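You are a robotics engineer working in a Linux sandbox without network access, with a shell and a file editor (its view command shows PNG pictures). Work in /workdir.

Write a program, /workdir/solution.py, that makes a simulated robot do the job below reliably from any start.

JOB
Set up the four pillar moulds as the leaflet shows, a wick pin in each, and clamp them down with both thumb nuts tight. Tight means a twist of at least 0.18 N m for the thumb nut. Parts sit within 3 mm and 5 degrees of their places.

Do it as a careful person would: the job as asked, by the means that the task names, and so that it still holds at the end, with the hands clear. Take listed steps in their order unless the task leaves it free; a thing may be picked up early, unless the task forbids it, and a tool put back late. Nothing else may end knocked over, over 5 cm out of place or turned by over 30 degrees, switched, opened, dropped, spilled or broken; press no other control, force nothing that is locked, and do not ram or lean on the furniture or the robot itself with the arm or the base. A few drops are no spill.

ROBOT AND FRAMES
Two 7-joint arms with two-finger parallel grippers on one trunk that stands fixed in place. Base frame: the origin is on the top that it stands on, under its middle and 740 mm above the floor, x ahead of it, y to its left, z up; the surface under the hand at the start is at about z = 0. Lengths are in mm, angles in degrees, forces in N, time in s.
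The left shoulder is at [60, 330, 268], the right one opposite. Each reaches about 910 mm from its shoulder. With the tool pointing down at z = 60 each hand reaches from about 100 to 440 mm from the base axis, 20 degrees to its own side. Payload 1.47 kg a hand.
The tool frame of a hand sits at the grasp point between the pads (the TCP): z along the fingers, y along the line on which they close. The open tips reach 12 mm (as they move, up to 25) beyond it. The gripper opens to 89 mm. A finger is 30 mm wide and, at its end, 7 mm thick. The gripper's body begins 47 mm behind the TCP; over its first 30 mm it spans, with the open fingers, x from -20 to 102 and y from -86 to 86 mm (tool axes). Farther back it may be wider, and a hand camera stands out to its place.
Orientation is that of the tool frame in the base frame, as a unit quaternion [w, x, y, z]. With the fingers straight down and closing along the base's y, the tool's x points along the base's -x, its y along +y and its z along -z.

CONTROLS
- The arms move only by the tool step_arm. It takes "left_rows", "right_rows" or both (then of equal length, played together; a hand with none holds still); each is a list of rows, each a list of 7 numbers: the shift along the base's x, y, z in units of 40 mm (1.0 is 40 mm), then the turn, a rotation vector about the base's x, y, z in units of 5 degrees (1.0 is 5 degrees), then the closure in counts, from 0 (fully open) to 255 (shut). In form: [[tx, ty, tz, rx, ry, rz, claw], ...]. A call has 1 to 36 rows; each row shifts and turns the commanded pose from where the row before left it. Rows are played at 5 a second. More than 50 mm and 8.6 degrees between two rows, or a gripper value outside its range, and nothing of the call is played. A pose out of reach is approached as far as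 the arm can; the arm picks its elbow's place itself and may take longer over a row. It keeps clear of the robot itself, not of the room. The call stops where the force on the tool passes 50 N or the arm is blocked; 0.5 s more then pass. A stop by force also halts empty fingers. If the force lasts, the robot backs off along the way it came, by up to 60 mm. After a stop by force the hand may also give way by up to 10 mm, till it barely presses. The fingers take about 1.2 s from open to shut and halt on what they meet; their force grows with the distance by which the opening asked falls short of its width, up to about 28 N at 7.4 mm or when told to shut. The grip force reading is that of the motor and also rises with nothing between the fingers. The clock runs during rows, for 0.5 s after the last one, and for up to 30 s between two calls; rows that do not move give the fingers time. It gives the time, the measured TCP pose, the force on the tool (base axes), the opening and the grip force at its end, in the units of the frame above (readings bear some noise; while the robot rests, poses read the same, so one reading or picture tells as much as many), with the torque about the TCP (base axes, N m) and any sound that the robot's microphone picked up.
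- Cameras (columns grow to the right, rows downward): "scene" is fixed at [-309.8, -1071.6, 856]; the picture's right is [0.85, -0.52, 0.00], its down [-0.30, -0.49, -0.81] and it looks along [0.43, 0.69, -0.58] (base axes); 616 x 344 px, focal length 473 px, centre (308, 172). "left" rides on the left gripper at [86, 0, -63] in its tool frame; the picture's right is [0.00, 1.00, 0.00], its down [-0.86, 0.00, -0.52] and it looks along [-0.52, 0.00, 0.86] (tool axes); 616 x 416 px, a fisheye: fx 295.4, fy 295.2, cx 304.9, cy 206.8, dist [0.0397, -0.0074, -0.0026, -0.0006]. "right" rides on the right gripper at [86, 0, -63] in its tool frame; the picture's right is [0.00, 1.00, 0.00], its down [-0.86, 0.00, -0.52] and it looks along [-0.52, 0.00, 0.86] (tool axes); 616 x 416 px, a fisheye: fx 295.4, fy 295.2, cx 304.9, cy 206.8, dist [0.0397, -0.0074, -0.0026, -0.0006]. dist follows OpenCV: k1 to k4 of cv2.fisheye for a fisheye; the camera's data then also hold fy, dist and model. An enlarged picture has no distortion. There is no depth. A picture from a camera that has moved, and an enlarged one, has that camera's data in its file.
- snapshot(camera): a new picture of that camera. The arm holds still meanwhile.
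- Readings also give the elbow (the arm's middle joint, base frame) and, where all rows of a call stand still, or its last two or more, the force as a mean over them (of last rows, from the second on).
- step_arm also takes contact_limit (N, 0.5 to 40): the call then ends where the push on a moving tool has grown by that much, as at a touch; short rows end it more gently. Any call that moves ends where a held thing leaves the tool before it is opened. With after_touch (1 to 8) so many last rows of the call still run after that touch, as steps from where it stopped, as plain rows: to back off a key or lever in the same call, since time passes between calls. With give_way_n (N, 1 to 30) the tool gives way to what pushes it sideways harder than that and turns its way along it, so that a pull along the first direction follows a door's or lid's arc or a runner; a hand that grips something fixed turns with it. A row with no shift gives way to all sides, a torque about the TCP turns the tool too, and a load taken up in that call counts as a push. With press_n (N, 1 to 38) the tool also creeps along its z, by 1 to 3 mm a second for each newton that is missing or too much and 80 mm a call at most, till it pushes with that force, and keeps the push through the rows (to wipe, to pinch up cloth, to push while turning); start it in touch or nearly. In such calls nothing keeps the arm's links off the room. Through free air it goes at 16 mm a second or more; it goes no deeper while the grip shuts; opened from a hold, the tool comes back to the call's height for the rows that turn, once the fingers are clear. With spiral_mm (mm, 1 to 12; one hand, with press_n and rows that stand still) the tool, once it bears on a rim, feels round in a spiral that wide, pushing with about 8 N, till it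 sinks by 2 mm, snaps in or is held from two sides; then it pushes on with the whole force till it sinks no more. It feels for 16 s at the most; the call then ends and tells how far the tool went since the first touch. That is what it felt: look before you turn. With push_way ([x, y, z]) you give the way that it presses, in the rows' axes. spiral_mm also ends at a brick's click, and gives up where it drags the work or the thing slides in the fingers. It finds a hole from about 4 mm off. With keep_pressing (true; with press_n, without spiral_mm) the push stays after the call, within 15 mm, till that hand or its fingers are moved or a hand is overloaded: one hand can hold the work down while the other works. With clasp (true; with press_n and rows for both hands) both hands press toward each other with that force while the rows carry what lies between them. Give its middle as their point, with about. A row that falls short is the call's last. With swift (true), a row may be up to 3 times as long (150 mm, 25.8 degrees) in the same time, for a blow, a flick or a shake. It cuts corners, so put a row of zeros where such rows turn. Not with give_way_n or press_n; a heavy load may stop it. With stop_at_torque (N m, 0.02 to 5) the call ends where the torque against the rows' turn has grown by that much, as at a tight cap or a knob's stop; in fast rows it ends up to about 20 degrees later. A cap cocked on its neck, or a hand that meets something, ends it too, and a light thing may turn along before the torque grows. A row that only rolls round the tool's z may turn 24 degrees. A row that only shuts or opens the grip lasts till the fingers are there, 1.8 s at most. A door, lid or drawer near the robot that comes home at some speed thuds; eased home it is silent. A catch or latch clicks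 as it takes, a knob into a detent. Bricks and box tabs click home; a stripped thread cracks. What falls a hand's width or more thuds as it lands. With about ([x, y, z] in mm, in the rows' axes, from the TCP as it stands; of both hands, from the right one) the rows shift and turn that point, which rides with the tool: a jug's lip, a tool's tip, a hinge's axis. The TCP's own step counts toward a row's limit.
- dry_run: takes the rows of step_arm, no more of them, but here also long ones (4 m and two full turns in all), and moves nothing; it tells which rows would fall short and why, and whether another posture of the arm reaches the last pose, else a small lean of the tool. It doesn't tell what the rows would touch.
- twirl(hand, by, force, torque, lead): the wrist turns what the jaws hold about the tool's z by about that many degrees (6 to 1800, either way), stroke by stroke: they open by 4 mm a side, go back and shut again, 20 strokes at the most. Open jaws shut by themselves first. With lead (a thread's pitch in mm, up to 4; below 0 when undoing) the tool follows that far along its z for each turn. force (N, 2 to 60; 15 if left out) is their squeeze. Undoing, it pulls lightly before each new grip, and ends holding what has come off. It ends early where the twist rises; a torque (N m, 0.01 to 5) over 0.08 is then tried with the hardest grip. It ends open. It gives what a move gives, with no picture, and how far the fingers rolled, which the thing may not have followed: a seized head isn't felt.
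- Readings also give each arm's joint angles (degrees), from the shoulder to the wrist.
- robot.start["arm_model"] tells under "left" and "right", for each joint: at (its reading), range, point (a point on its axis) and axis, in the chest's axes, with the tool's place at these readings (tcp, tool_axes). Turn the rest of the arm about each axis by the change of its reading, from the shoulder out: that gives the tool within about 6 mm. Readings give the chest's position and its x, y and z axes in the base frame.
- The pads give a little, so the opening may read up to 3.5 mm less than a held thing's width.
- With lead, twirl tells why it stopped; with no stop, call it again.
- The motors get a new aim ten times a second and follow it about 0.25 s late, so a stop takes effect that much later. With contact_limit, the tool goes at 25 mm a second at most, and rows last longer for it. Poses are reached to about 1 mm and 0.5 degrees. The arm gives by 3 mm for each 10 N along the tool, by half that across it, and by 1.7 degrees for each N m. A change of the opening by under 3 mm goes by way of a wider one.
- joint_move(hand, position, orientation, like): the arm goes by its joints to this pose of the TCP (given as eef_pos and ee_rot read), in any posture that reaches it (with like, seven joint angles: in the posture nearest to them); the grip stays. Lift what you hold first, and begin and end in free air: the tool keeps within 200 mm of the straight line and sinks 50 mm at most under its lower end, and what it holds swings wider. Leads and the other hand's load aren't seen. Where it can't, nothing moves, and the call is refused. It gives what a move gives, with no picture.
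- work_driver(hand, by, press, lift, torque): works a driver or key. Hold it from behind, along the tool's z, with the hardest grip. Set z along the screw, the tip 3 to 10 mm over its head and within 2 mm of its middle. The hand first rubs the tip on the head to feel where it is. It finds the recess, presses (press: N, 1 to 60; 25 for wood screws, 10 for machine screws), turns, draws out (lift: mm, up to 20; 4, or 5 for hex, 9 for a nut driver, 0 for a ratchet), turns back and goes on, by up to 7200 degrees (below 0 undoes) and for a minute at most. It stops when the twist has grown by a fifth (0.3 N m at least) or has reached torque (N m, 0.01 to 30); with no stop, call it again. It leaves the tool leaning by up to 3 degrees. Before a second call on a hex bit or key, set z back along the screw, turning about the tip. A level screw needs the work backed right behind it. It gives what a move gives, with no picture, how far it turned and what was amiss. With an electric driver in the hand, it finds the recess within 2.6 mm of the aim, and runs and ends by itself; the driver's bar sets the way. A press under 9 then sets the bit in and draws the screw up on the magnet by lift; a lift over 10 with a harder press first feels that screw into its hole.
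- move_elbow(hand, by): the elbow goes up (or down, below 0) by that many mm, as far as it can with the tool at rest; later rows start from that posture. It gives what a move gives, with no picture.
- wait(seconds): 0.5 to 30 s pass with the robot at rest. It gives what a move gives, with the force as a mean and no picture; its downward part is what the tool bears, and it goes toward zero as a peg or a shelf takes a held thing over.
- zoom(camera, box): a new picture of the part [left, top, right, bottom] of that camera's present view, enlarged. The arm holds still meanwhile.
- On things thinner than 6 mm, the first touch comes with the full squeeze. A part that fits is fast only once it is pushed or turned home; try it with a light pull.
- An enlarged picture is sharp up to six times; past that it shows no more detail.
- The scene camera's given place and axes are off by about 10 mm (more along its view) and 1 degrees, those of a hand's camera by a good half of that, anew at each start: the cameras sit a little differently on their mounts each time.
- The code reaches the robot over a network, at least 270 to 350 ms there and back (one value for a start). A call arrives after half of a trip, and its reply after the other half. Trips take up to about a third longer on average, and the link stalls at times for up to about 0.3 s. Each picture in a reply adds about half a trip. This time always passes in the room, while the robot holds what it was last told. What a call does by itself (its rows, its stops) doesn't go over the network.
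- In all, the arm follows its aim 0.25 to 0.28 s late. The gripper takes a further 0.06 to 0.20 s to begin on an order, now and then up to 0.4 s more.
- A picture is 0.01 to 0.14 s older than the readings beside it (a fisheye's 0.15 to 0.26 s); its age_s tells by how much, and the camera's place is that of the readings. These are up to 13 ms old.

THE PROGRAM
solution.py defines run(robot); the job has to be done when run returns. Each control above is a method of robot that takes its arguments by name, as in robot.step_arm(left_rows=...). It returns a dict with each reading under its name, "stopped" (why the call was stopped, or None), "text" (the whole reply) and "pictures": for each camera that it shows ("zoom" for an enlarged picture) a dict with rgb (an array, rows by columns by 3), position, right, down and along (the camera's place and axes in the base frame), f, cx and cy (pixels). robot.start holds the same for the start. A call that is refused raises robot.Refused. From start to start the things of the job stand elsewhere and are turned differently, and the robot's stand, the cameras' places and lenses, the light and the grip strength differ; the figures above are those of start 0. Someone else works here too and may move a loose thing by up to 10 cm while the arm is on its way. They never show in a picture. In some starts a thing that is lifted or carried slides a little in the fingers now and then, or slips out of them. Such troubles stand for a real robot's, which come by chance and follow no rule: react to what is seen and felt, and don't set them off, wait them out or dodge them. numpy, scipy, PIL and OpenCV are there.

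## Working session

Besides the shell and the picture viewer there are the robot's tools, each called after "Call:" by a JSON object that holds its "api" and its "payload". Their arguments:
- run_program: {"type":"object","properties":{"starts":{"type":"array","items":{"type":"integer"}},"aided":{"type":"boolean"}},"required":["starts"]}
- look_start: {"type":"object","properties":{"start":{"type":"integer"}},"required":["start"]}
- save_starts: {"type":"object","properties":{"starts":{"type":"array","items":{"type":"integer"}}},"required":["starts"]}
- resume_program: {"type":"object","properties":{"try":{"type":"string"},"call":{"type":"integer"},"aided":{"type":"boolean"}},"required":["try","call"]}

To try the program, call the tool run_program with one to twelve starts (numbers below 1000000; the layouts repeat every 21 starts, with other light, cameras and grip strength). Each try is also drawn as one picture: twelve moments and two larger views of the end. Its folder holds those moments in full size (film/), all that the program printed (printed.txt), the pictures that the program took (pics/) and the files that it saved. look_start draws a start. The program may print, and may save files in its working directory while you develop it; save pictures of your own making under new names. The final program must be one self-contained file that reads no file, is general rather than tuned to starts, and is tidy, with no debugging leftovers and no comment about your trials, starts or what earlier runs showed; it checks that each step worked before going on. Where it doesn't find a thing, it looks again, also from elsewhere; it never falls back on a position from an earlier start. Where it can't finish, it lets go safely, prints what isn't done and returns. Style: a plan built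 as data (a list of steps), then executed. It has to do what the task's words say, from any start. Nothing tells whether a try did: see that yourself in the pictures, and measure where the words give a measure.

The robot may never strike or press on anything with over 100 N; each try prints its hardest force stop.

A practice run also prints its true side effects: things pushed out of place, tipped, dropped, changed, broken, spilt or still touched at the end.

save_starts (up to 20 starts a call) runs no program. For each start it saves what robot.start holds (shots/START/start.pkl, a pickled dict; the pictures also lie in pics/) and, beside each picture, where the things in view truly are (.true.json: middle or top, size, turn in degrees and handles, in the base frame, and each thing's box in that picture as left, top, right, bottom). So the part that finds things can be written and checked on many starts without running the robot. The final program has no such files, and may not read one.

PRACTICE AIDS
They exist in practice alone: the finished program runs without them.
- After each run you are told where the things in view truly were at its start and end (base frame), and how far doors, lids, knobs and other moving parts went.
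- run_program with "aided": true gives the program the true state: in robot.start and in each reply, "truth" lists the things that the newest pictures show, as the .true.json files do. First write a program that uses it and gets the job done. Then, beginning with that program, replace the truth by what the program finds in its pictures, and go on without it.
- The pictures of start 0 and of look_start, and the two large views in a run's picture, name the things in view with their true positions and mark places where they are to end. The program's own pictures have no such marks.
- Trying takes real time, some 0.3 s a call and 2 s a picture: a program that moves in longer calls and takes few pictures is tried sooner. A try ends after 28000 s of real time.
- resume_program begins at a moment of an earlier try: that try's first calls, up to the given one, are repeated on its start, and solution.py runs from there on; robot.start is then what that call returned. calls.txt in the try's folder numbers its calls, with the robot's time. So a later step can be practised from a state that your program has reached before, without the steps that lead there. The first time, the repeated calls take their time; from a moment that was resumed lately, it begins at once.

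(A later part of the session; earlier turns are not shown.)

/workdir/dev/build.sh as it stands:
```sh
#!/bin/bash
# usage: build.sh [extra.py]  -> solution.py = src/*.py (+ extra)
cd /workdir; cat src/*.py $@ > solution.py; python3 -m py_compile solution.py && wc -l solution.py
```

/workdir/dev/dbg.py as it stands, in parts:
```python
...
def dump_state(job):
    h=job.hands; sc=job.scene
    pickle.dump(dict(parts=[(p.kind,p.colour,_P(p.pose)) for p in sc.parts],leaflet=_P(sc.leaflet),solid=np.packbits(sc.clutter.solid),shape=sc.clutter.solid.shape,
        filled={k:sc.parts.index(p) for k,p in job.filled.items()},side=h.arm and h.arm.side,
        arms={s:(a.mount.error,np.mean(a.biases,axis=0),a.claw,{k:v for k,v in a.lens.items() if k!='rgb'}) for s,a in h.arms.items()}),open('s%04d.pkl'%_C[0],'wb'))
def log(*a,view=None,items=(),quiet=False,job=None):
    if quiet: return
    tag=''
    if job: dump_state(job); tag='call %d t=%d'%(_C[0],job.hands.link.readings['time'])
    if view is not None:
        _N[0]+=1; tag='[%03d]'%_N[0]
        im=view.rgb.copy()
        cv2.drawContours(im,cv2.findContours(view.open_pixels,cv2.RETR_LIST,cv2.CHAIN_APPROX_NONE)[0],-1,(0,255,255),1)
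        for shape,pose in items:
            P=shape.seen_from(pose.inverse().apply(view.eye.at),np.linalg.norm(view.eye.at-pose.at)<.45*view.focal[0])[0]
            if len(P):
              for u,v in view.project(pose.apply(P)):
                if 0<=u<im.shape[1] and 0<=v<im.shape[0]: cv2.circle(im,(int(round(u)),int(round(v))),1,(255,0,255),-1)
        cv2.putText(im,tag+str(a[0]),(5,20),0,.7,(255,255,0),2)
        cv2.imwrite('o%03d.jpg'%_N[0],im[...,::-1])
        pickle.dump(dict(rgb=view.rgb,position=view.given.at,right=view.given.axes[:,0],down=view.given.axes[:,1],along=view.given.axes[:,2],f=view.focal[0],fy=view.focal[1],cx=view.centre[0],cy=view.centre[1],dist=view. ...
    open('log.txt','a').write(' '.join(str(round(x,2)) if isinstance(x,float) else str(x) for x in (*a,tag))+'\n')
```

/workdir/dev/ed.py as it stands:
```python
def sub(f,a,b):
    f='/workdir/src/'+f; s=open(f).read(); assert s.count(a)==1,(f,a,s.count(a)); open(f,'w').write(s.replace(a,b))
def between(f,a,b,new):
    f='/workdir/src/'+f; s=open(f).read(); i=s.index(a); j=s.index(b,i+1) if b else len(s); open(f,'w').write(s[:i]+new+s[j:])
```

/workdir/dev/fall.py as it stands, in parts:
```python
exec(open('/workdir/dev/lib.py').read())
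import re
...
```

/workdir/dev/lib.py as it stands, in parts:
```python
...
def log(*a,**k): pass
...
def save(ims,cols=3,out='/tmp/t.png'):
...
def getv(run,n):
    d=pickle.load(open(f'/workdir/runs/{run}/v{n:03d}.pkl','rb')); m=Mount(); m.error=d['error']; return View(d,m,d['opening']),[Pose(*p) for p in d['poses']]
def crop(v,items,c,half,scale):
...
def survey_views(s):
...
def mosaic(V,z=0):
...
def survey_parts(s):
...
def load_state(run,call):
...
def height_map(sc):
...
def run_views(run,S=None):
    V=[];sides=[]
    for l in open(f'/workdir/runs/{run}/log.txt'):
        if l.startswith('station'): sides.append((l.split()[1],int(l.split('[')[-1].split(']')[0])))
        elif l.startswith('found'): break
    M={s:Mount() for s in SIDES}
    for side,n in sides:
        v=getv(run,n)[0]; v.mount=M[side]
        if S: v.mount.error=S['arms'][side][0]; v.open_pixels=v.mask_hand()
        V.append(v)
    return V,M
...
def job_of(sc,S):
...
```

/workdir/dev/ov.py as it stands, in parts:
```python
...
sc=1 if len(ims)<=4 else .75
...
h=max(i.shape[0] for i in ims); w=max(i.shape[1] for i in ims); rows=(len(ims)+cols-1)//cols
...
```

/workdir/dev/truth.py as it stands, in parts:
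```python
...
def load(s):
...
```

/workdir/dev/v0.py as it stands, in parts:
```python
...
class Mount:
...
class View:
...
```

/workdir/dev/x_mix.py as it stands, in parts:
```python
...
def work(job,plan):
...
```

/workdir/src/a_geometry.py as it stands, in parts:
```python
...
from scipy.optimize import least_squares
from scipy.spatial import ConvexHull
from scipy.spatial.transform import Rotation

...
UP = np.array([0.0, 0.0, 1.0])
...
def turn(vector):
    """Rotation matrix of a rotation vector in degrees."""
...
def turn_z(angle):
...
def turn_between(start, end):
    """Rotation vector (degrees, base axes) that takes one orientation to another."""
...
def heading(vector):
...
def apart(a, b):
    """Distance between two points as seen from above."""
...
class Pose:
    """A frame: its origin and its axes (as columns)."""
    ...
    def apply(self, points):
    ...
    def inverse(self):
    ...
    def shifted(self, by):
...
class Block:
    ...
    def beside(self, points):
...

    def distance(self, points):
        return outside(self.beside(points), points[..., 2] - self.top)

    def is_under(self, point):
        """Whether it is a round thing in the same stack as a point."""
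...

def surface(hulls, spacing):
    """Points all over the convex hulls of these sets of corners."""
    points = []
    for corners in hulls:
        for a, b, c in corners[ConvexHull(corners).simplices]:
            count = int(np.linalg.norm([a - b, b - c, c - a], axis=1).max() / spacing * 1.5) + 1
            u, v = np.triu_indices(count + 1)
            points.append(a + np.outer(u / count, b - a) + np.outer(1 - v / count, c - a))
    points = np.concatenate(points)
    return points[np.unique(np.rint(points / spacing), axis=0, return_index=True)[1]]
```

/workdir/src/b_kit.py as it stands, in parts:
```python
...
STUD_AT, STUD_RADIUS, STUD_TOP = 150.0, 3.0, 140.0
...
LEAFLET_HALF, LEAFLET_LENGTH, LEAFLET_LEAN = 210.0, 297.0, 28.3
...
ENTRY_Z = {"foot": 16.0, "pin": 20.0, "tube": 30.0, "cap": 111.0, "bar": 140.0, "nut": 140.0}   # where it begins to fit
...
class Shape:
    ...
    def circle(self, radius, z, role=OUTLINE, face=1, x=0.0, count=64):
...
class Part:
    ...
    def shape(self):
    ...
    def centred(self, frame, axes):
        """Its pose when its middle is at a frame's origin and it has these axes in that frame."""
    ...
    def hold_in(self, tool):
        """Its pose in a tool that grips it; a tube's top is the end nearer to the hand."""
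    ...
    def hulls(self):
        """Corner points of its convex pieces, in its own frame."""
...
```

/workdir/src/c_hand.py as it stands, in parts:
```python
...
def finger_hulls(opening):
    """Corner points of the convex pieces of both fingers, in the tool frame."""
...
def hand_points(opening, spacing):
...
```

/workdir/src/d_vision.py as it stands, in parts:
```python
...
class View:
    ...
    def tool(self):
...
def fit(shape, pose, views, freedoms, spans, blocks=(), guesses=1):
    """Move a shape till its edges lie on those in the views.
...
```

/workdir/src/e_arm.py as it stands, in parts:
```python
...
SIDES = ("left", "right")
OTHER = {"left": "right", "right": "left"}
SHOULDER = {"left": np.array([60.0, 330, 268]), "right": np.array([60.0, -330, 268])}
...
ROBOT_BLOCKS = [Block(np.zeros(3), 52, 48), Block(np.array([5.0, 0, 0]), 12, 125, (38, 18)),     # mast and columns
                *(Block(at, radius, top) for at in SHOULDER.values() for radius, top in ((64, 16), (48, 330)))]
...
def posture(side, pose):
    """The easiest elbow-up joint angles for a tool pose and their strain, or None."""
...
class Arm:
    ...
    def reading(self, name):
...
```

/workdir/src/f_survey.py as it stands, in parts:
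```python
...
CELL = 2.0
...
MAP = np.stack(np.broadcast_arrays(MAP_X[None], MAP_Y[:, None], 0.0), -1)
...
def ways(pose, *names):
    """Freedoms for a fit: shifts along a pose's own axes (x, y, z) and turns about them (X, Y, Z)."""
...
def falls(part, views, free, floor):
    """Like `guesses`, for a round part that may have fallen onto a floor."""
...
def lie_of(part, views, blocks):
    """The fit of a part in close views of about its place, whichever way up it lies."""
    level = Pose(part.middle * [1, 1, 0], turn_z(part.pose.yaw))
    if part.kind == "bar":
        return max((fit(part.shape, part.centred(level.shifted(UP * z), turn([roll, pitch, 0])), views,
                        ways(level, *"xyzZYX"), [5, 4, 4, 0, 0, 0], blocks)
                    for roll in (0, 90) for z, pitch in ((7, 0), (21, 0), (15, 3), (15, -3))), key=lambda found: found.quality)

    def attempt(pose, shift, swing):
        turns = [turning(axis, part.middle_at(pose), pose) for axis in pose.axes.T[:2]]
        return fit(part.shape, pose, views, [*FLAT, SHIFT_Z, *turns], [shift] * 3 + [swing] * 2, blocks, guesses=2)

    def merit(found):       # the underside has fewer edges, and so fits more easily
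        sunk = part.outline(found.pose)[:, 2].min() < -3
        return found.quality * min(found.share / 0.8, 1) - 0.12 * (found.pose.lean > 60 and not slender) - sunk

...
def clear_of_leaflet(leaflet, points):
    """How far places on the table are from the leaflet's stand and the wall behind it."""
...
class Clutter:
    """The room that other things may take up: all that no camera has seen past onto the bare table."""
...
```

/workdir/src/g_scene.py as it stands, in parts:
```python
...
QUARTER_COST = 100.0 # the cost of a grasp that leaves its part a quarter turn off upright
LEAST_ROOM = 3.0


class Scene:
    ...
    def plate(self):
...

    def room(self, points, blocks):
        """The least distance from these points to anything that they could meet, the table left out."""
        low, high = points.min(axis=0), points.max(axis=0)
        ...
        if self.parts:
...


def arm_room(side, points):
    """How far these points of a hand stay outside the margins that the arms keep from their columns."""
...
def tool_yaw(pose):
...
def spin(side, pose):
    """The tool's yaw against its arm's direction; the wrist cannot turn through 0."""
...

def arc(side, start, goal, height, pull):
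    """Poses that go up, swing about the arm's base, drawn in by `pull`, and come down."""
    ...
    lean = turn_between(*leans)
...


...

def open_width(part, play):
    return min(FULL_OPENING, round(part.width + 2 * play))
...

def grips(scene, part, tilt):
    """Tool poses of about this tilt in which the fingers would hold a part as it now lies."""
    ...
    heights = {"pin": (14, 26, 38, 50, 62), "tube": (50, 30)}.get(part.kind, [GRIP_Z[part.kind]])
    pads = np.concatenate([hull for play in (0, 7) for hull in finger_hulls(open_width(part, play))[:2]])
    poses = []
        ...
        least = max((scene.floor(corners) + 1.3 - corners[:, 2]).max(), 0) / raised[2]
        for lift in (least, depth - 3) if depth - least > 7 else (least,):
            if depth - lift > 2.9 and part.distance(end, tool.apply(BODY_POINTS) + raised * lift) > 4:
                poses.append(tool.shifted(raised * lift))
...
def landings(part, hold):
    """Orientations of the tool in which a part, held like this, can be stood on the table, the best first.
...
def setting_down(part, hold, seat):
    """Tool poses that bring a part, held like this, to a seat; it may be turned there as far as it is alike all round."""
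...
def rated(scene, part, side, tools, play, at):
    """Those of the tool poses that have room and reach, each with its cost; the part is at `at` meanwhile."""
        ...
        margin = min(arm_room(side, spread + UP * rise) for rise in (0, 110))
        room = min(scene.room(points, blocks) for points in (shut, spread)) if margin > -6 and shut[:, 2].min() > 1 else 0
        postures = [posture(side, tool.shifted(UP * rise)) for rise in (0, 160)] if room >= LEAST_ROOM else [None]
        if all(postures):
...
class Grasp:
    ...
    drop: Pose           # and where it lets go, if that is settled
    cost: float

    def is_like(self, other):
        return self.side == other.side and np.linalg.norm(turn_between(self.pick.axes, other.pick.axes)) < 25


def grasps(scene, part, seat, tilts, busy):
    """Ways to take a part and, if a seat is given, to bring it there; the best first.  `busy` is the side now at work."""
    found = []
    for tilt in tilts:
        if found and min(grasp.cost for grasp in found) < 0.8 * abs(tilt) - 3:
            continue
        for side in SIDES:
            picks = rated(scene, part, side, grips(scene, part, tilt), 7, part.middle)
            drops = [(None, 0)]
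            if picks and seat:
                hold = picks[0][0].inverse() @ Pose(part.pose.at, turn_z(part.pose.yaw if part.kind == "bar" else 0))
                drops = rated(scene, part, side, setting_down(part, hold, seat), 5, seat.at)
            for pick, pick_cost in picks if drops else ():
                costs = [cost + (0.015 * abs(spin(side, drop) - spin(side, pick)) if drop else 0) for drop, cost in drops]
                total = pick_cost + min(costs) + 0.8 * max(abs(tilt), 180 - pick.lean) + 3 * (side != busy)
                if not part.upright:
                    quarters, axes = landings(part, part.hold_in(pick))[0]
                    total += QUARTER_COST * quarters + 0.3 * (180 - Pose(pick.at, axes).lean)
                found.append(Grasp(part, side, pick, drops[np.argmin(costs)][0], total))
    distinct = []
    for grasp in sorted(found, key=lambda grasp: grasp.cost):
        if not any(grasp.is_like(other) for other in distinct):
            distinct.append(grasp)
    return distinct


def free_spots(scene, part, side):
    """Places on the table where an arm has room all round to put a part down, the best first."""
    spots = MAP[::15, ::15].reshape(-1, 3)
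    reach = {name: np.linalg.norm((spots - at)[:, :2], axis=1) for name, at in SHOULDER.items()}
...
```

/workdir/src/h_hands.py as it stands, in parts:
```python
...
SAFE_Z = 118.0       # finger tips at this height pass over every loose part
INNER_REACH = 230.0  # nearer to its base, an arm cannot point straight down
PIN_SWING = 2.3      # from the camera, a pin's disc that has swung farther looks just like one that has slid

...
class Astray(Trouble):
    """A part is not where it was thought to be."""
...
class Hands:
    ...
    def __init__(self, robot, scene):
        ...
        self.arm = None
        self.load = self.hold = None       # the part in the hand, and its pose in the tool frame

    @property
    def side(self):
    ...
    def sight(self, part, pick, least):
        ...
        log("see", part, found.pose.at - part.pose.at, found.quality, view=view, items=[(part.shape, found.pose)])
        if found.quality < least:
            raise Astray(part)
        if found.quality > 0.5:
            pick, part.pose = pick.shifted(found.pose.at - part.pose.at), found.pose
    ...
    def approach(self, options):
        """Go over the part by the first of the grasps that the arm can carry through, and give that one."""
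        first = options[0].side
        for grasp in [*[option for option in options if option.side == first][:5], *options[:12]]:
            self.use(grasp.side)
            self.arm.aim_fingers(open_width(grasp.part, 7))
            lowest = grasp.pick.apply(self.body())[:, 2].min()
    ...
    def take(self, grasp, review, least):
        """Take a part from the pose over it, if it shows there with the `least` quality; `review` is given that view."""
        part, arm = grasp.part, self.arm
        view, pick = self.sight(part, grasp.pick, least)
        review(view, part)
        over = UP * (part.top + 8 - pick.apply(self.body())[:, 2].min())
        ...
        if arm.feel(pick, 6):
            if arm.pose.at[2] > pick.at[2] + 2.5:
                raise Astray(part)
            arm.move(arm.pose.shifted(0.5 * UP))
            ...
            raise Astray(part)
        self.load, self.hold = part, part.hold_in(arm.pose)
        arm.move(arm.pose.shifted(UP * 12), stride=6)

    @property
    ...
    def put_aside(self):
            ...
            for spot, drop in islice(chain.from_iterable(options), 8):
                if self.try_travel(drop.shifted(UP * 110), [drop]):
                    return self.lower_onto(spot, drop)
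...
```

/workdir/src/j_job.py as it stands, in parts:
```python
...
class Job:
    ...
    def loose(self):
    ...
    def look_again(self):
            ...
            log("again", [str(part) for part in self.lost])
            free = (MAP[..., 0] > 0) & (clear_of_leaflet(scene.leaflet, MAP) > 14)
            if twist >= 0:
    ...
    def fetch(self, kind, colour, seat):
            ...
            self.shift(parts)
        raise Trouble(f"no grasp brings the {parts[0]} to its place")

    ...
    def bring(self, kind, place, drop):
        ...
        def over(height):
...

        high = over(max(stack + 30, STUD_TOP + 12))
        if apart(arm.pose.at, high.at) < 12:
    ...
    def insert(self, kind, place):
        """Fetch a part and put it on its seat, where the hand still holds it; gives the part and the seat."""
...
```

```bash
cd /workdir; find runs/00* runs/01* -type f \( -name '*.pkl' -o -name '*.jpg' -o -name '*.png' -o -name '*.npy' \) -delete; find runs/02* -name 'o*.jpg' -delete
python3 - <<'EOF'
import glob,pickle,cv2
for f in glob.glob('/workdir/runs/02*/v*.pkl'):
    d=pickle.load(open(f,'rb'))
    if d['rgb'].ndim==3:
        d['rgb']=cv2.imencode('.jpg',d['rgb'],[cv2.IMWRITE_JPEG_QUALITY,98,cv2.IMWRITE_JPEG_SAMPLING_FACTOR,cv2.IMWRITE_JPEG_SAMPLING_FACTOR_444])[1].ravel(); pickle.dump(d,open(f,'wb'))
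s=open('/workdir/dev/lib.py').read()
s=s.replace("m=Mount(); m.error=d['error']; return View(d,m","d['rgb']=cv2.imdecode(d['rgb'],1); m=Mount(); m.error=d['error']; return View(d,m")
open('/workdir/dev/lib.py','w').write(s)
s=open('/workdir/dev/dbg.py').read()
s=s.replace("dict(rgb=view.rgb,","dict(rgb=cv2.imencode('.jpg',view.rgb,[cv2.IMWRITE_JPEG_QUALITY,98,cv2.IMWRITE_JPEG_SAMPLING_FACTOR,cv2.IMWRITE_JPEG_SAMPLING_FACTOR_444])[1].ravel(),")
s=s.replace("pickle.dump(dict(parts=","pickle.dump(dict(load=h.load and sc.parts.index(h.load),parts=")
open('/workdir/dev/dbg.py','w').write(s)
EOF
du -sh runs; cat dev/ov.py; cat > /tmp/t4.py <<'EOF'
exec(open('/workdir/dev/lib.py').read())
ims=[]
for s in (2,6):
    V,T=survey_views(s); ims.append(mosaic(V).transpose(1,0,2)[::-1,::-1])
save([cv2.resize(i,None,fx=1.4,fy=1.4) for i in ims],1)
P,L=survey_parts(6); print([(str(p),p.middle) for p in P if p.kind in('nut','bar')],L.at)
EOF
python3 /tmp/t4.py
```

```text
546M	runs
import sys,cv2,numpy as np
# ov.py RUN cols n1 n2 ...
r=sys.argv[1]; cols=int(sys.argv[2]); ims=[cv2.imread(f'/workdir/runs/{r}/o{int(n):03d}.jpg') for n in sys.argv[3:]]
sc=1 if len(ims)<=4 else .75
ims=[cv2.resize(i,None,fx=sc,fy=sc,interpolation=cv2.INTER_AREA) for i in ims if i is not None]
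h=max(i.shape[0] for i in ims); w=max(i.shape[1] for i in ims); rows=(len(ims)+cols-1)//cols
W=np.zeros((h*rows,w*cols,3),np.uint8)
for k,i in enumerate(ims): W[k//cols*h:k//cols*h+i.shape[0],k%cols*w:k%cols*w+i.shape[1]]=i
cv2.imwrite('/tmp/t.png',W)
[('bar', array([489.82, 145.06,  19.78])), ('nut', array([207.48,  50.45,   8.4 ])), ('nut', array([505.18, 661.23,   8.4 ]))] [549.55 113.64   0.  ]
```

View /tmp/t.png

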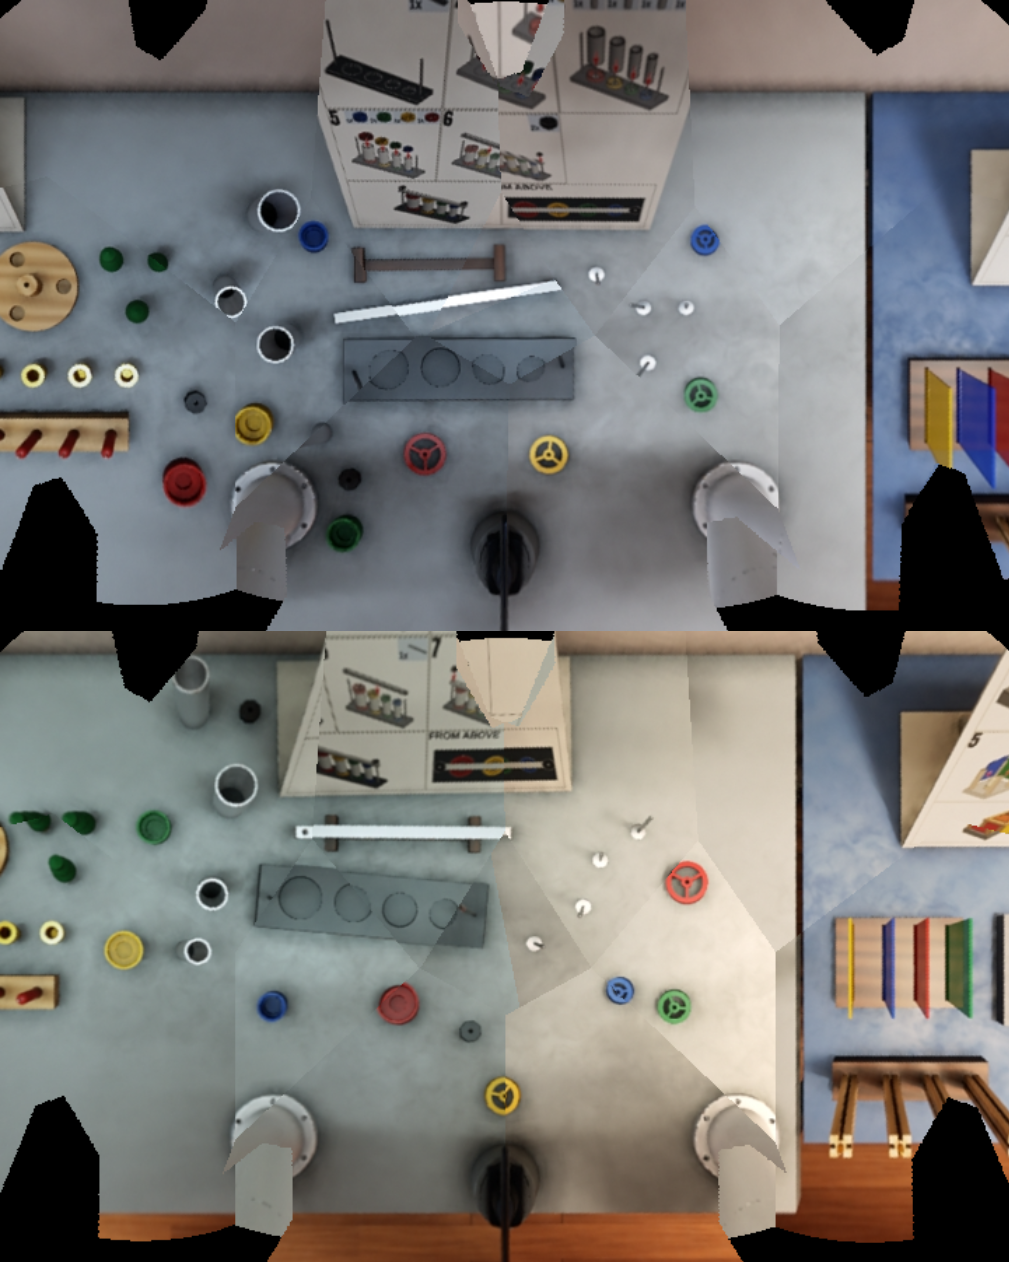

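```bash
cd /workdir; cat > /tmp/e4.py <<'EOF'
import sys; sys.path.insert(0,'dev')
from ed import *
sub('a_geometry.py','''from scipy.spatial import ConvexHull
''','''from scipy.sparse import coo_matrix
from scipy.sparse.csgraph import dijkstra
from scipy.spatial import ConvexHull
''')
sub('a_geometry.py','''def surface(hulls, spacing):''','''def cheapest_path(costs, first, last):
    """The cells (rows and columns) of the cheapest way across a map of costs."""
    index = np.arange(costs.size).reshape(costs.shape)
    steps = [(index[:, :-1], index[:, 1:], 1), (index[:-1], index[1:], 1),
             (index[:-1, :-1], index[1:, 1:], np.sqrt(2)), (index[:-1, 1:], index[1:, :-1], np.sqrt(2))]
    starts, ends, lengths = np.hstack([[a.ravel(), b.ravel(), np.full(a.size, length)] for a, b, length in steps])
    starts, ends = starts.astype(int), ends.astype(int)
    graph = coo_matrix((lengths * (costs.flat[starts] + costs.flat[ends]), (starts, ends)), (costs.size,) * 2)
    _, onward = dijkstra(graph, directed=False, indices=index[last], return_predecessors=True)
    path = [index[first]]
    while path[-1] != index[last]:
        path.append(onward[path[-1]])
    return np.unravel_index(path, costs.shape)


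def surface(hulls, spacing):''')

sub('g_scene.py','''LEAST_ROOM = 3.0
''','''PLAYS = (7, 3)       # the gap between each open finger and a part, as a rule and in a tight spot
CARRY_Z = 50.0       # a load is carried this high over bare table
INNER_REACH = 230.0  # nearer to its base, an arm cannot point straight down
''')
sub('h_hands.py','''INNER_REACH = 230.0  # nearer to its base, an arm cannot point straight down
''','')
sub('g_scene.py','''    def room(self, points, blocks):''','''    def relief(self, load):
        """How high things stand on each cell of the clutter's map."""
        cells = self.clutter.map
        leaflet = -clear_of_leaflet(self.leaflet, cells) / np.tan(np.radians(LEAFLET_LEAN))
        tops = [block.top * (block.beside(cells) < 2) for block in self.blocks([load]) + ROBOT_BLOCKS]
        return np.max([self.clutter.solid.sum(axis=0) * self.clutter.LEVEL, np.minimum(leaflet, 300), *tops], axis=0)

    def room(self, points, blocks):''')
between('g_scene.py','def arc(side','def open_width','''def turned_along(side, start, goal, points, shares):
    """Tool poses at these points, turned by these shares from the start's orientation to the goal's."""
    spins = [spin(side, pose) for pose in (start, goal)]
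    leans = [turn_z(-tool_yaw(pose)) @ pose.axes for pose in (start, goal)]
    lean = turn_between(*leans)
    return [Pose(at, turn_z(heading(at - SHOULDER[side]) + np.interp(share, [0, 1], spins)) @ turn(share * lean) @ leans[0])
            for at, share in zip(points, shares)]


def eased_shares(side, start, goal, length, stride):
    """Shares of a way that keep to a stride and to a gentle turn, with half steps at both ends."""
    leans = [turn_z(-tool_yaw(pose)) @ pose.axes for pose in (start, goal)]
    twist = np.diff([spin(side, pose) + heading(pose.at - SHOULDER[side]) for pose in (start, goal)])[0]
    count = int(max(length / stride, np.hypot(twist, np.linalg.norm(turn_between(*leans))) / 7)) + 3
    return np.interp(np.arange(count + 1), [0, 1, count - 1, count], [0, 0.5 / (count - 1), 1 - 0.5 / (count - 1), 1])


def arc(side, start, goal, height, pull):
    """Poses that go up, swing about the arm's base, drawn in by `pull`, and come down."""
    ends = np.array([(apart(pose.at, SHOULDER[side]), heading(pose.at - SHOULDER[side]), max(pose.at[2], height))
                     for pose in (start, goal)])
    ends[0, 0] += 20 * (ends[0, 0] < 150 and start.at[2] < height - 60)      # rise away from the arm's own column
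    outward, around, rise = ends[1] - ends[0]
    length = np.linalg.norm([abs(outward) + 3.2 * abs(pull), np.radians(around) * ends[:, 0].max(), rise])
    shares = eased_shares(side, start, goal, length, 36)
    points = [SHOULDER[side] * [1, 1, 0] + turn_z(direction) @ [radius - pull * np.sin(np.pi * share), 0, z]
              for share, (radius, direction, z) in zip(shares, ends[0] + np.outer(shares, ends[1] - ends[0]))]
    return turned_along(side, start, goal, points, shares) + [goal]


def low_way(scene, side, start, goal, body, load):
    """Poses that carry a load low, slowly and over bare table as far as can be, so that a fall does little harm."""
    tops = ndimage.maximum_filter(scene.relief(load), 7)
    tops = np.maximum(tops + 22, CARRY_Z)            # what the hand and its load have to keep above
    cells, size = scene.clutter.map[::3, ::3], 3 * CELL * Clutter.STRIDE
    points = body @ start.axes.T
    radii, reach = np.hypot(*points[:, :2].T), int(np.hypot(*points[:, :2].T).max() / size)
    underside = [[points[radii >= min(size * np.hypot(u, v), radii.max()), 2].min() + 999 * (np.hypot(u, v) > reach + 0.5)
                  for u in range(-reach, reach + 1)] for v in range(-reach, reach + 1)]
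    fall = ndimage.grey_dilation(tops[::3, ::3], structure=np.min(underside) - np.array(underside))
    nearness = np.clip(1 - ndimage.distance_transform_edt(tops[::3, ::3] <= CARRY_Z, size) / 60, 0, 1)
    own, other = (np.linalg.norm((cells - SHOULDER[name])[..., :2], axis=2) for name in (side, OTHER[side]))
    costs = (fall / CARRY_Z) * (1 + nearness + 3 * (scene.plate.blocks()[0].beside(cells) < 30)) \\
        + np.maximum(INNER_REACH + 10 - np.minimum(own, other), 0) / 2 + np.maximum(own - 700, 0) / 10 + 50 * (cells[..., 0] < -60)
    ends = [np.unravel_index(np.argmin(np.linalg.norm(cells - pose.at, axis=2)), costs.shape) for pose in (start, goal)]
    path = np.vstack([start.at, cells[cheapest_path(costs, *ends)][1:-1], goal.at]) * [1, 1, 0]
    path[1:-1] = ndimage.gaussian_filter1d(path, 1.5, axis=0, mode="nearest")[1:-1]
    covered = np.concatenate([[0], np.cumsum(np.linalg.norm(np.diff(path, axis=0), axis=1))])
    shares = eased_shares(side, start, goal, covered[-1], 20)
    along = shares * covered[-1]
    poses = turned_along(side, start, goal, np.column_stack([np.interp(along, covered, row) for row in path.T]), shares)
    least = np.array([(scene.clutter.at(tops, pose.apply(body)) - pose.apply(body)[:, 2]).max() for pose in poses])
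    least = ndimage.maximum_filter1d(np.maximum(least, np.interp(shares, [0, 0.01, 0.99, 1], [start.at[2], 0, 0, goal.at[2]])), 3)
    heights = (least - 1.2 * np.abs(along[:, None] - along)).max(axis=1)
    return [pose.shifted(UP * z) for pose, z in zip(poses, heights)] + [goal]


def routes(scene, side, start, goal, body, load):
    """Ways from one pose to another on which the hand and its load (`body`) touch nothing, the best first."""
    blocks = scene.blocks([load])
    lowest = STUD_TOP + 12 - min(pose.apply(body)[:, 2].min() - pose.at[2] for pose in (start, goal))
    at_ends = min(12, *(scene.room(pose.apply(body), blocks) - 1 for pose in (start, goal)))
    arcs = ((0, 0), (0, 70), (0, 130), (0, -70), (290, 0), (290, 70), (360, 0), (290, 150), (360, 100), (360, -100), (420, 60))
    for poses in chain([low_way(scene, side, start, goal, body, load)] if load else [],
                       (arc(side, start, goal, max(height, lowest), pull) for height, pull in arcs)):
        if all(posture(side, pose) for pose in poses[::2]) \\
                and all(arm_room(side, pose.apply(body)) > -8 for pose in poses) \\
                and all(scene.room(pose.apply(body), blocks) >= at_ends for pose in poses):
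            yield poses


''')
sub('f_survey.py','''    def distance(self, points):
        cells =''','''    def at(self, values, points):
        """The values that a map like its own has under these points."""
        cells = (points - self.map[0, 0]) / (CELL * self.STRIDE)
        return ndimage.map_coordinates(values, cells.T[1::-1], order=0, mode="nearest")

    def distance(self, points):
        cells =''')
sub('g_scene.py','''if margin > -6 and shut[:, 2].min() > 1 else 0
        postures = [posture(side, tool.shifted(UP * rise)) for rise in (0, 160)] if room >= LEAST_ROOM else [None]''','''if margin > -6 and shut[:, 2].min() > 1 else 0
        postures = [posture(side, tool.shifted(UP * rise)) for rise in (0, 160)] if room >= 0.4 * play else [None]''')
sub('g_scene.py','''    cost: float

''','''    play: int
    cost: float

''')
between('g_scene.py','def grasps(','def free_spots','''def grasps(scene, part, seat, tilts, busy):
    """Ways to take a part and, if a seat is given, to bring it there; the best first.  `busy` is the side now at work."""
    found = []
    for play, tilt in product(PLAYS, tilts):
        least = 0.8 * abs(tilt) + 6 * (PLAYS[0] - play)
        if found and min(grasp.cost for grasp in found) < least - 3:
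            continue
        tools = grips(scene, part, tilt, play)
        for side in SIDES:
            picks = rated(scene, part, side, tools, play, part.middle)
            drops = [(None, 0)]
            if picks and seat:
                hold = picks[0][0].inverse() @ Pose(part.pose.at, turn_z(part.pose.yaw if part.kind == "bar" else 0))
                drops = rated(scene, part, side, setting_down(part, hold, seat), 5, seat.at)
            for pick, pick_cost in picks if drops else ():
                costs = [cost + (0.015 * abs(spin(side, drop) - spin(side, pick)) if drop else 0) for drop, cost in drops]
                total = least + pick_cost + min(costs) + 0.8 * max(180 - pick.lean - abs(tilt), 0) + 3 * (side != busy)
                if not part.upright:
                    quarters, axes = landings(part, part.hold_in(pick))[0]
                    total += QUARTER_COST * quarters + 0.3 * (180 - Pose(pick.at, axes).lean)
                found.append(Grasp(part, side, pick, drops[np.argmin(costs)][0], play, total))
    distinct = []
    for grasp in sorted(found, key=lambda grasp: grasp.cost):
        if not any(grasp.is_like(other) for other in distinct):
            distinct.append(grasp)
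    return distinct


''')
sub('g_scene.py','def grips(scene, part, tilt):','def grips(scene, part, tilt, play):')
sub('g_scene.py','for play in (0, 7) for hull in finger_hulls(open_width(part, play))[:2]])','for gap in (0, play) for hull in finger_hulls(open_width(part, gap))[:2]])')
sub('g_scene.py','''        for lift in (least, depth - 3) if depth - least > 7 else (least,):
            if depth - lift > 2.9 and''','''        for lift in (least, depth - 6) if depth - least > 10 and play < PLAYS[0] else (least,):
            if depth - lift > (2.5 if part.kind == "pin" else 5.9) and''')
sub('g_scene.py','''        return self.side == other.side and np.linalg.norm(turn_between(self.pick.axes, other.pick.axes)) < 25''','''        return self.side == other.side and apart(self.pick.at, other.pick.at) < 20 \\
            and np.linalg.norm(turn_between(self.pick.axes, other.pick.axes)) < 25''')

sub('h_hands.py','''        self.load = self.hold = None       # the part in the hand, and its pose in the tool frame
''','''        self.load = self.hold = None       # the part in the hand, and its pose in the tool frame
        self.failed = []                   # the grasps that were tried in vain
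''')
sub('h_hands.py','''        first = options[0].side
''','''        options = sorted(options, key=lambda grasp: grasp.cost + 15 * sum(map(grasp.is_like, self.failed)))
        first = options[0].side
''')
sub('h_hands.py','open_width(grasp.part, 7)','open_width(grasp.part, grasp.play)')
sub('h_hands.py','''        part, arm = grasp.part, self.arm
        view, pick''','''        part, arm = grasp.part, self.arm
        self.failed.append(grasp)
        view, pick''')
sub('h_hands.py','''        self.load, self.hold = part, part.hold_in(arm.pose)
''','''        self.load, self.hold = part, part.hold_in(arm.pose)
        self.failed.pop()
''')
sub('h_hands.py','''        if found.quality < least:
            raise Astray(part)
        if found.quality > 0.5:''','''        if found.share < 0.15:       # it is hidden from here
            return view, pick
        if found.quality < least:
            raise Astray(part)
        if found.quality > 0.5:''')
sub('h_hands.py','''            if arm.pose.at[2] > pick.at[2] + 2.5:
''','''            log("bump", arm.pose.at - pick.at, arm.reading("ft_force"))
            if arm.pose.at[2] > pick.at[2] + 2.5:
''')
sub('h_hands.py','drop.shifted(UP * 110), [drop]','drop.shifted(UP * 65), [drop]')
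sub('j_job.py','high = over(max(stack + 30, STUD_TOP + 12))','high = over(max(stack + 30, 95))          # lower down, a stud may hide the load')
sub('j_job.py','(MAP[..., 0] > 0) & (clear_of_leaflet(scene.leaflet, MAP) > 14)','(MAP[..., 0] > -100) & (clear_of_leaflet(scene.leaflet, MAP) > 14)')
sub('f_survey.py','''        return max((fit(part.shape, part.centred(level.shifted(UP * z), turn([roll, pitch, 0])), views,
                        ways(level, *"xyzZYX"), [5, 4, 4, 0, 0, 0], blocks)
                    for roll in (0, 90) for z, pitch in ((7, 0), (21, 0), (15, 3), (15, -3))), key=lambda found: found.quality)
''','''        poses = [part.centred(level.shifted(UP * z), turn([roll, pitch, 0]))
                 for roll in (0, 90) for z, pitch in ((7, 0), (21, 0), (15, 3), (15, -3))]
        return max((fit(part.shape, pose, views, ways(level, *"xyzZYX"), [5, 4, 4, 0, 0, 0], blocks)
                    for pose in [part.pose, *poses]), key=lambda found: found.quality)
''')
sub('f_survey.py','''        tries = falls(part, views, free & (on_plate > 5), 0) \\
            + falls(part, views, free & (np.abs(on_plate) > 5) & (on_plate < part.height / 2), plate.height)
''','''        near_plate = free & (np.abs(on_plate) > 5) & (on_plate < part.height / 2)
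        tries = falls(part, views, free & (on_plate > 5), 0) + falls(part, views, near_plate, plate.height)
        if part.kind == "pin":       # it may bridge other parts
            tries += falls(part, views, free, plate.height + 8)
''')
EOF
python3 /tmp/e4.py && dev/build.sh dev/dbg.py && python3 dev/chk.py
cat > dev/ways.py <<'EOF'
exec(open('/workdir/dev/lib.py').read())
# ways.py RUN : plan the carry of each step, draw it
run=sys.argv[1]; ims=[]
steps=[l for l in open(f'/workdir/runs/{run}/log.txt') if l.startswith('STEP set in') or l.startswith('STEP screw')]
for l in steps[::int(sys.argv[2]) if len(sys.argv)>2 else 1]:
    call=int(l.split('call ')[1].split()[0]); sc,S=load_state(run,call); j=job_of(sc,S); w=l.split(); kind=w[4]
    place=None if kind=='bar' else (-STUD_AT if 'red' in w else STUD_AT) if kind=='nut' else w[7]
    seat=j.seat(kind,place); tilts=(0,) if kind=='nut' else (0,-10,10,-20,20)
    G=[g for p in j.loose() if p.kind==kind and p.colour in (None,place) and p.upright for g in grasps(sc,p,seat,tilts,S['side'])]
    if not G: print(l[:40],'no grasp'); continue
    g=min(G,key=lambda g:g.cost); p=g.part; hold=p.hold_in(g.pick)
    body=np.vstack([hand_points(round(p.width),10),hold.apply(surface(p.hulls(),8))])
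    stack=max([ENTRY_Z[kind]]+[b.top for b in sc.blocks([p]) if b.is_under(seat.at)])
    start=g.pick.shifted(UP*12); goal=g.drop.shifted(UP*(max(stack+30,95)-seat.at[2]))
    t=time.time(); W=low_way(sc,g.side,start,goal,body,p); t=time.time()-t
    R=next(routes(sc,g.side,start,goal,body,p),None); ok=R is not None and len(R)==len(W) and np.allclose(R[1].at,W[1].at)
    z=np.array([(q@hold).at[2] for q in W]); 
    print(f'{str(p):12s}',g.side,round(g.cost),'low' if ok else 'ARC' if R else 'NONE',len(W),round(t,1),'z',np.round(z[::2]).astype(int), '' if ok else ([bool(posture(g.side,q)) for q in W].count(False),min(arm_room(g.side,q.apply(body)) for q in W),min(sc.room(q.apply(body),sc.blocks([p])) for q in W)))
    im=height_map(sc).copy()
    for q,zz in zip(W,z):
        at=(q@hold).at; u=(im.shape[1]-1-int((at[1]+720)/2),im.shape[0]-1-int((at[0]+120)/2)); cv2.circle(im,u,3,(0,160,0) if zz<62 else (255,160,0) if zz<110 else (255,0,0),-1)
    cv2.putText(im,str(p),(10,440),0,.8,(0,0,0),2); ims.append(im[:,40:640])
save(ims[:12],3)
EOF
python3 dev/ways.py 022_start47 2
```

```text
2401 solution.py
unused: ['run']
red foot     left 15 low 18 0.1 z [ 78 111 111 111  67  91 111 121 121] 
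green foot   left 19 low 14 0.1 z [ 78 111 111 111 111  73  95] 
pin          left 0 low 31 0.1 z [ 50  50  50  50  50  50  50  50  67 112 112 112  67  52  95  95] 
pin          left 0 low 25 0.1 z [50 50 50 50 50 50 50 50 50 50 52 95 95] 
red tube     left 11 low 22 0.1 z [ 50  50  50  58  67  67  50  72 115 137 145] 
green tube   left 0 low 25 0.1 z [ 50  50  50  50  50  50  58  58  50  92 137 145 145] 
red cap      left 5 low 29 0.1 z [ 50  50  50  50  50  50  50  50  50  64 109 134 137 145 145] 
green cap    right 0 low 15 0.1 z [ 50  50  50  89 129 137 145 145] 
bar          right 24 low 10 0.1 z [ 74  97 138 162 170] 
nut          left 11 low 39 0.1 z [148 148 102  57  50  50  50  50  50  50  57  58  57  50  50  66 111 157 170 170] 
```

View /tmp/t.png

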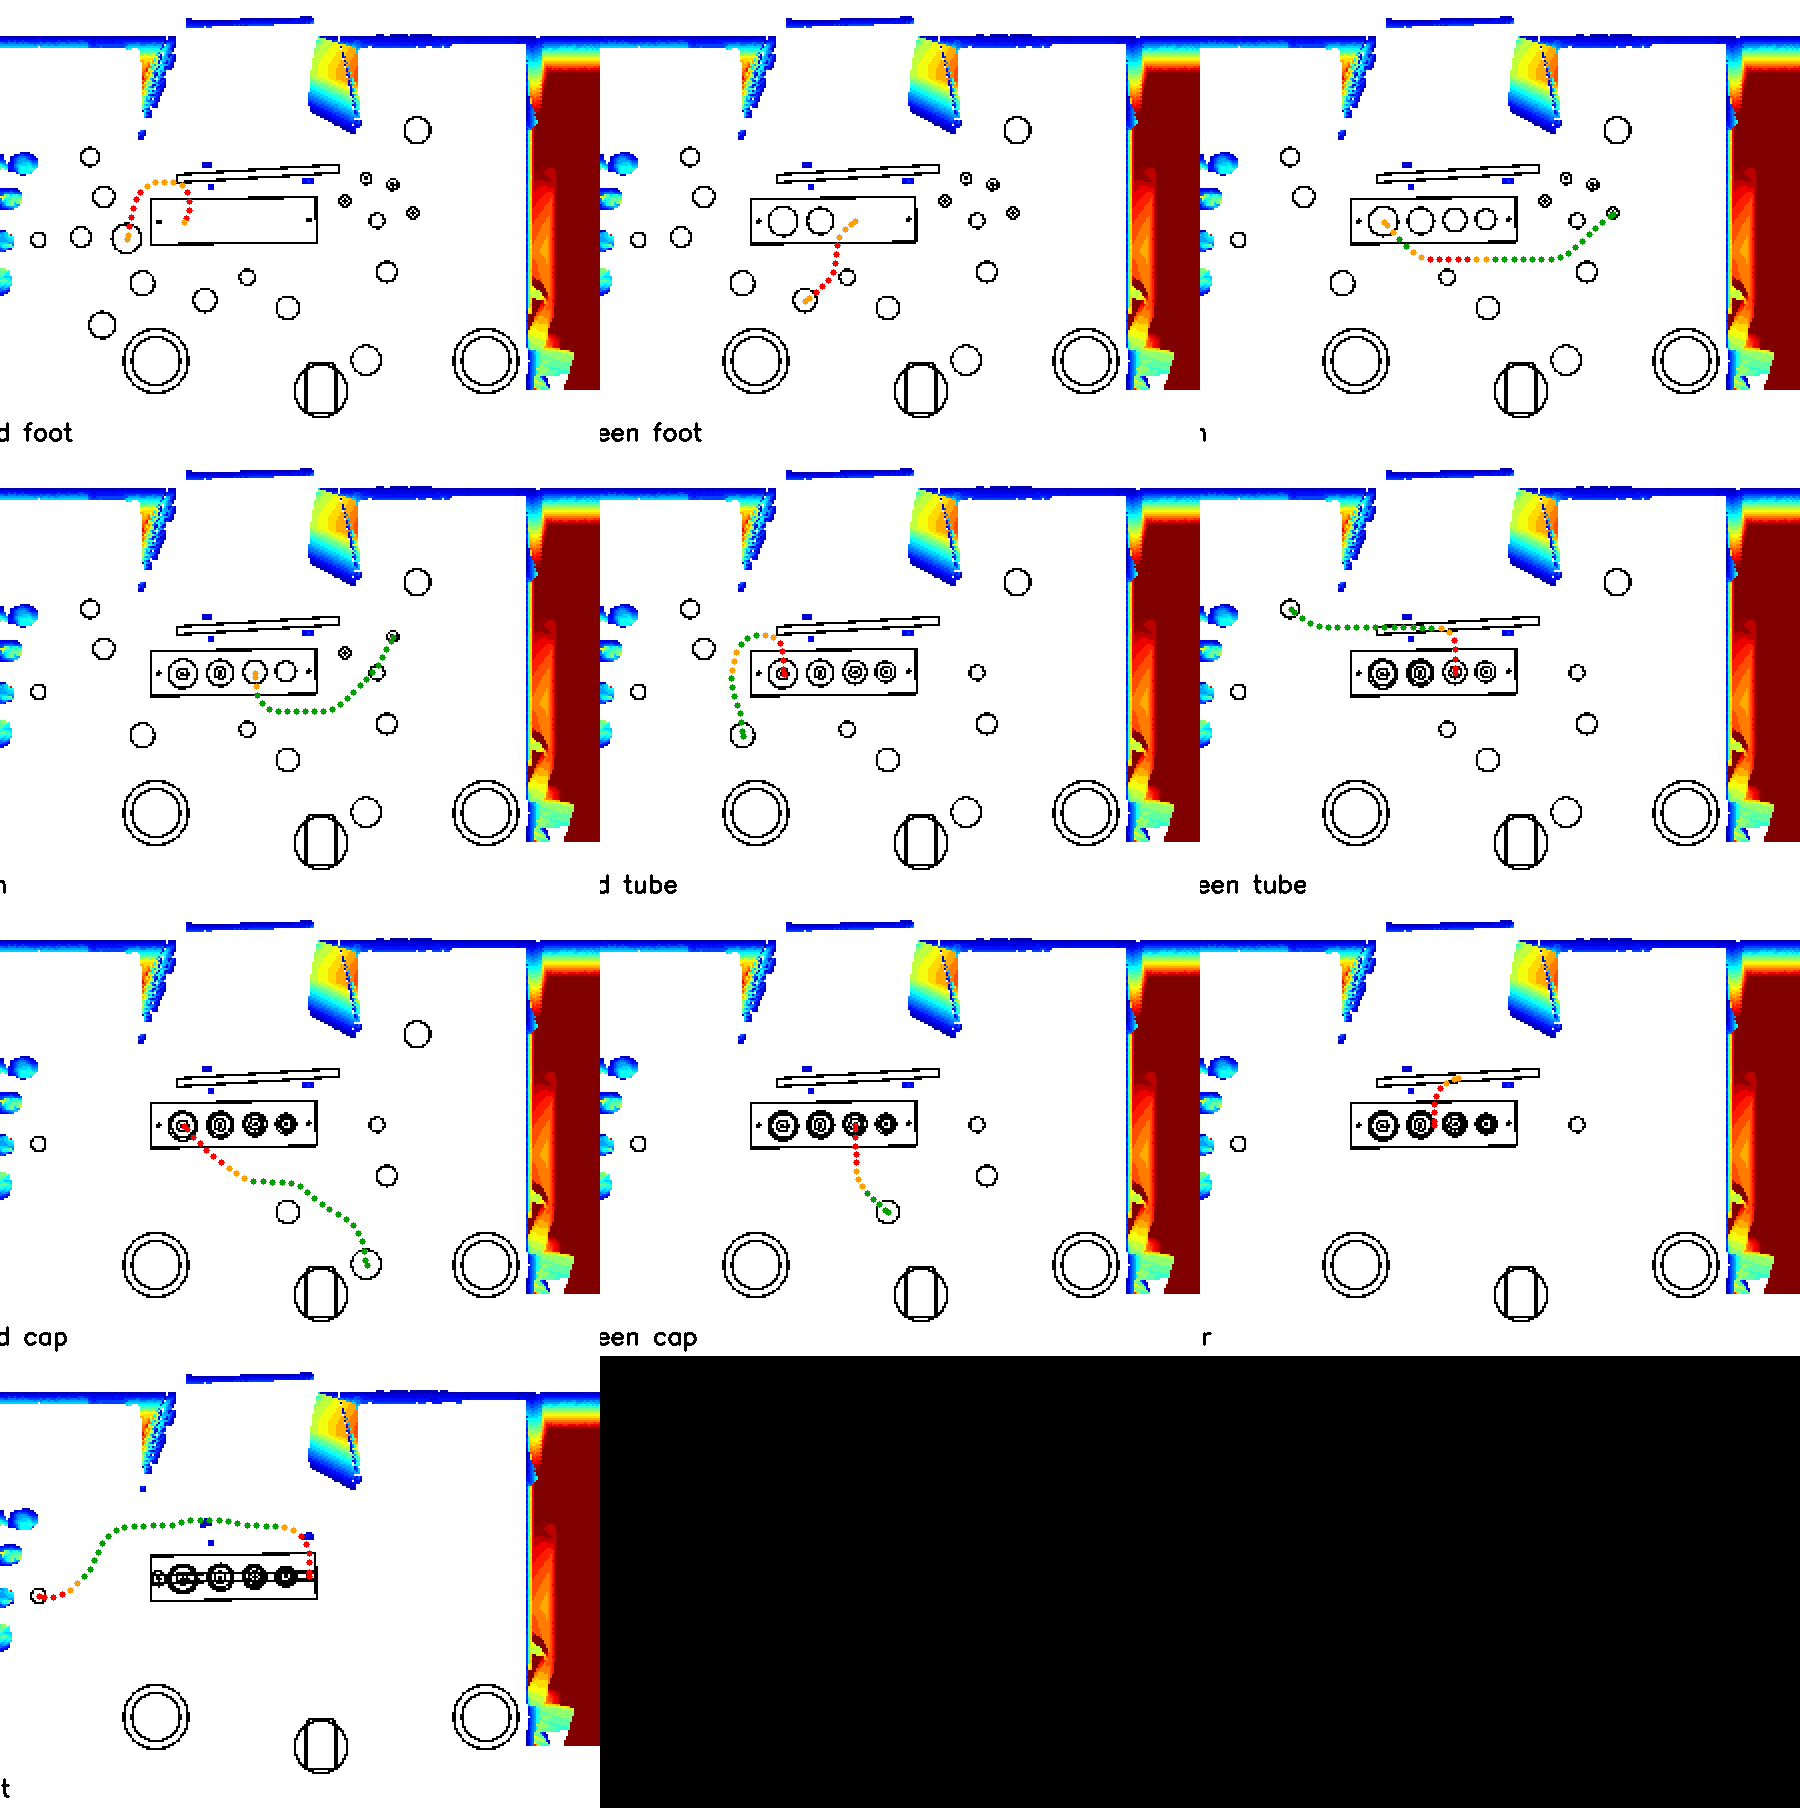

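```bash
cd /workdir; cat > /tmp/e5.py <<'EOF'
import sys; sys.path.insert(0,'dev')
from ed import *
between('g_scene.py','def low_way(','def routes(','''def carrying_costs(scene, side, relief, points, load):
    """For each cell, the harm that a load would do if it fell there; `points` are it and the hand, from the TCP."""
    cells, size = scene.clutter.map, CELL * Clutter.STRIDE
    radii, heights = np.hypot(*points[:, :2].T), points[:, 2] - points[:, 2].min()
    fall = np.full(relief.shape, CARRY_Z)
    for level in (40, 80, 110, 135, 200):
        gaps = ndimage.distance_transform_edt(relief < level, size)
        for radius in np.arange(0, radii.max(), 12):
            fall = np.maximum(fall, (gaps < radius + 24) * (level + 30 - heights[radii >= radius].min()))
    nearness = np.clip(1 - (ndimage.distance_transform_edt(relief == 0, size) - load.radius) / 50, 0, 1)
    on_plate = scene.plate.blocks()[0].beside(cells) < load.radius + 10
    own, other = (np.linalg.norm((cells - SHOULDER[name])[..., :2], axis=2) for name in (side, OTHER[side]))
    out_of_reach = np.max([0 * own, INNER_REACH - 8 - own, INNER_REACH - other, own - 700, -60 - cells[..., 0]], axis=0)
    return fall / CARRY_Z * (1 + 3 * nearness ** 2 + 2 * on_plate) + out_of_reach / 2


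def low_way(scene, side, start, goal, body, load):
    """Poses that carry a load low, slowly and over bare table as far as can be."""
    relief = scene.relief(load)
    cells, costs = scene.clutter.map[::2, ::2], carrying_costs(scene, side, relief, body @ start.axes.T, load)[::2, ::2]
    ends = [np.unravel_index(np.argmin(np.linalg.norm(cells - pose.at, axis=2)), costs.shape) for pose in (start, goal)]
    path = np.vstack([start.at, cells[cheapest_path(costs, *ends)][1:-1], goal.at]) * [1, 1, 0]
    path[1:-1] = ndimage.gaussian_filter1d(path, 2, axis=0, mode="nearest")[1:-1]
    covered = np.concatenate([[0], np.cumsum(np.linalg.norm(np.diff(path, axis=0), axis=1))])
    shares = eased_shares(side, start, goal, covered[-1], 20)
    along = shares * covered[-1]
    poses = turned_along(side, start, goal, np.column_stack([np.interp(along, covered, row) for row in path.T]), shares)
    ceiling = np.maximum(ndimage.maximum_filter(relief, 7) + 22, CARRY_Z)
    least = np.array([(scene.clutter.under(ceiling, points) - points[:, 2]).max() for points in (pose.apply(body) for pose in poses)])
    least[[0, -1]] = np.maximum(least[[0, -1]], [start.at[2], goal.at[2]])
    heights = (ndimage.maximum_filter1d(least, 3) - 1.2 * np.abs(along[:, None] - along)).max(axis=1)
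    return [pose.shifted(UP * z) for pose, z in zip(poses, heights)] + [goal]


''')
sub('f_survey.py','def at(self, values, points):','def under(self, values, points):')
EOF
python3 /tmp/e5.py; python3 dev/ways.py 022_start47 2
```

```text
red foot     left 15 low 11 0.1 z [130 161 161 161 161  95] 
green foot   left 19 low 14 0.1 z [ 49  78 104 104  83  74  95] 
pin          left 0 low 32 0.1 z [ 50  50  50  50  50  50  50  50  50  66 112 112  66  52  72  95] 
pin          left 0 low 25 0.1 z [50 50 67 67 50 50 50 50 50 50 52 95 95] 
red tube     left 11 low 13 0.1 z [ 50  50  78 117 137 145 145] 
green tube   left 0 low 24 0.1 z [ 50  50  50  50  50  50  58  58  69 114 137 145] 
red cap      left 5 low 31 0.1 z [ 50  50  50  50  50  68  78  78  53  51  50  86 132 137 145 145] 
green cap    right 0 low 15 0.1 z [ 50  50  50  89 129 137 145 145] 
bar          right 24 low 10 0.1 z [ 75 105 142 162 170] 
nut          left 11 low 46 0.1 z [148 124  78  50  50  50  50  50  50  50  50  50  50  50  50  56  56  50  53 100 147 162 170] 
```

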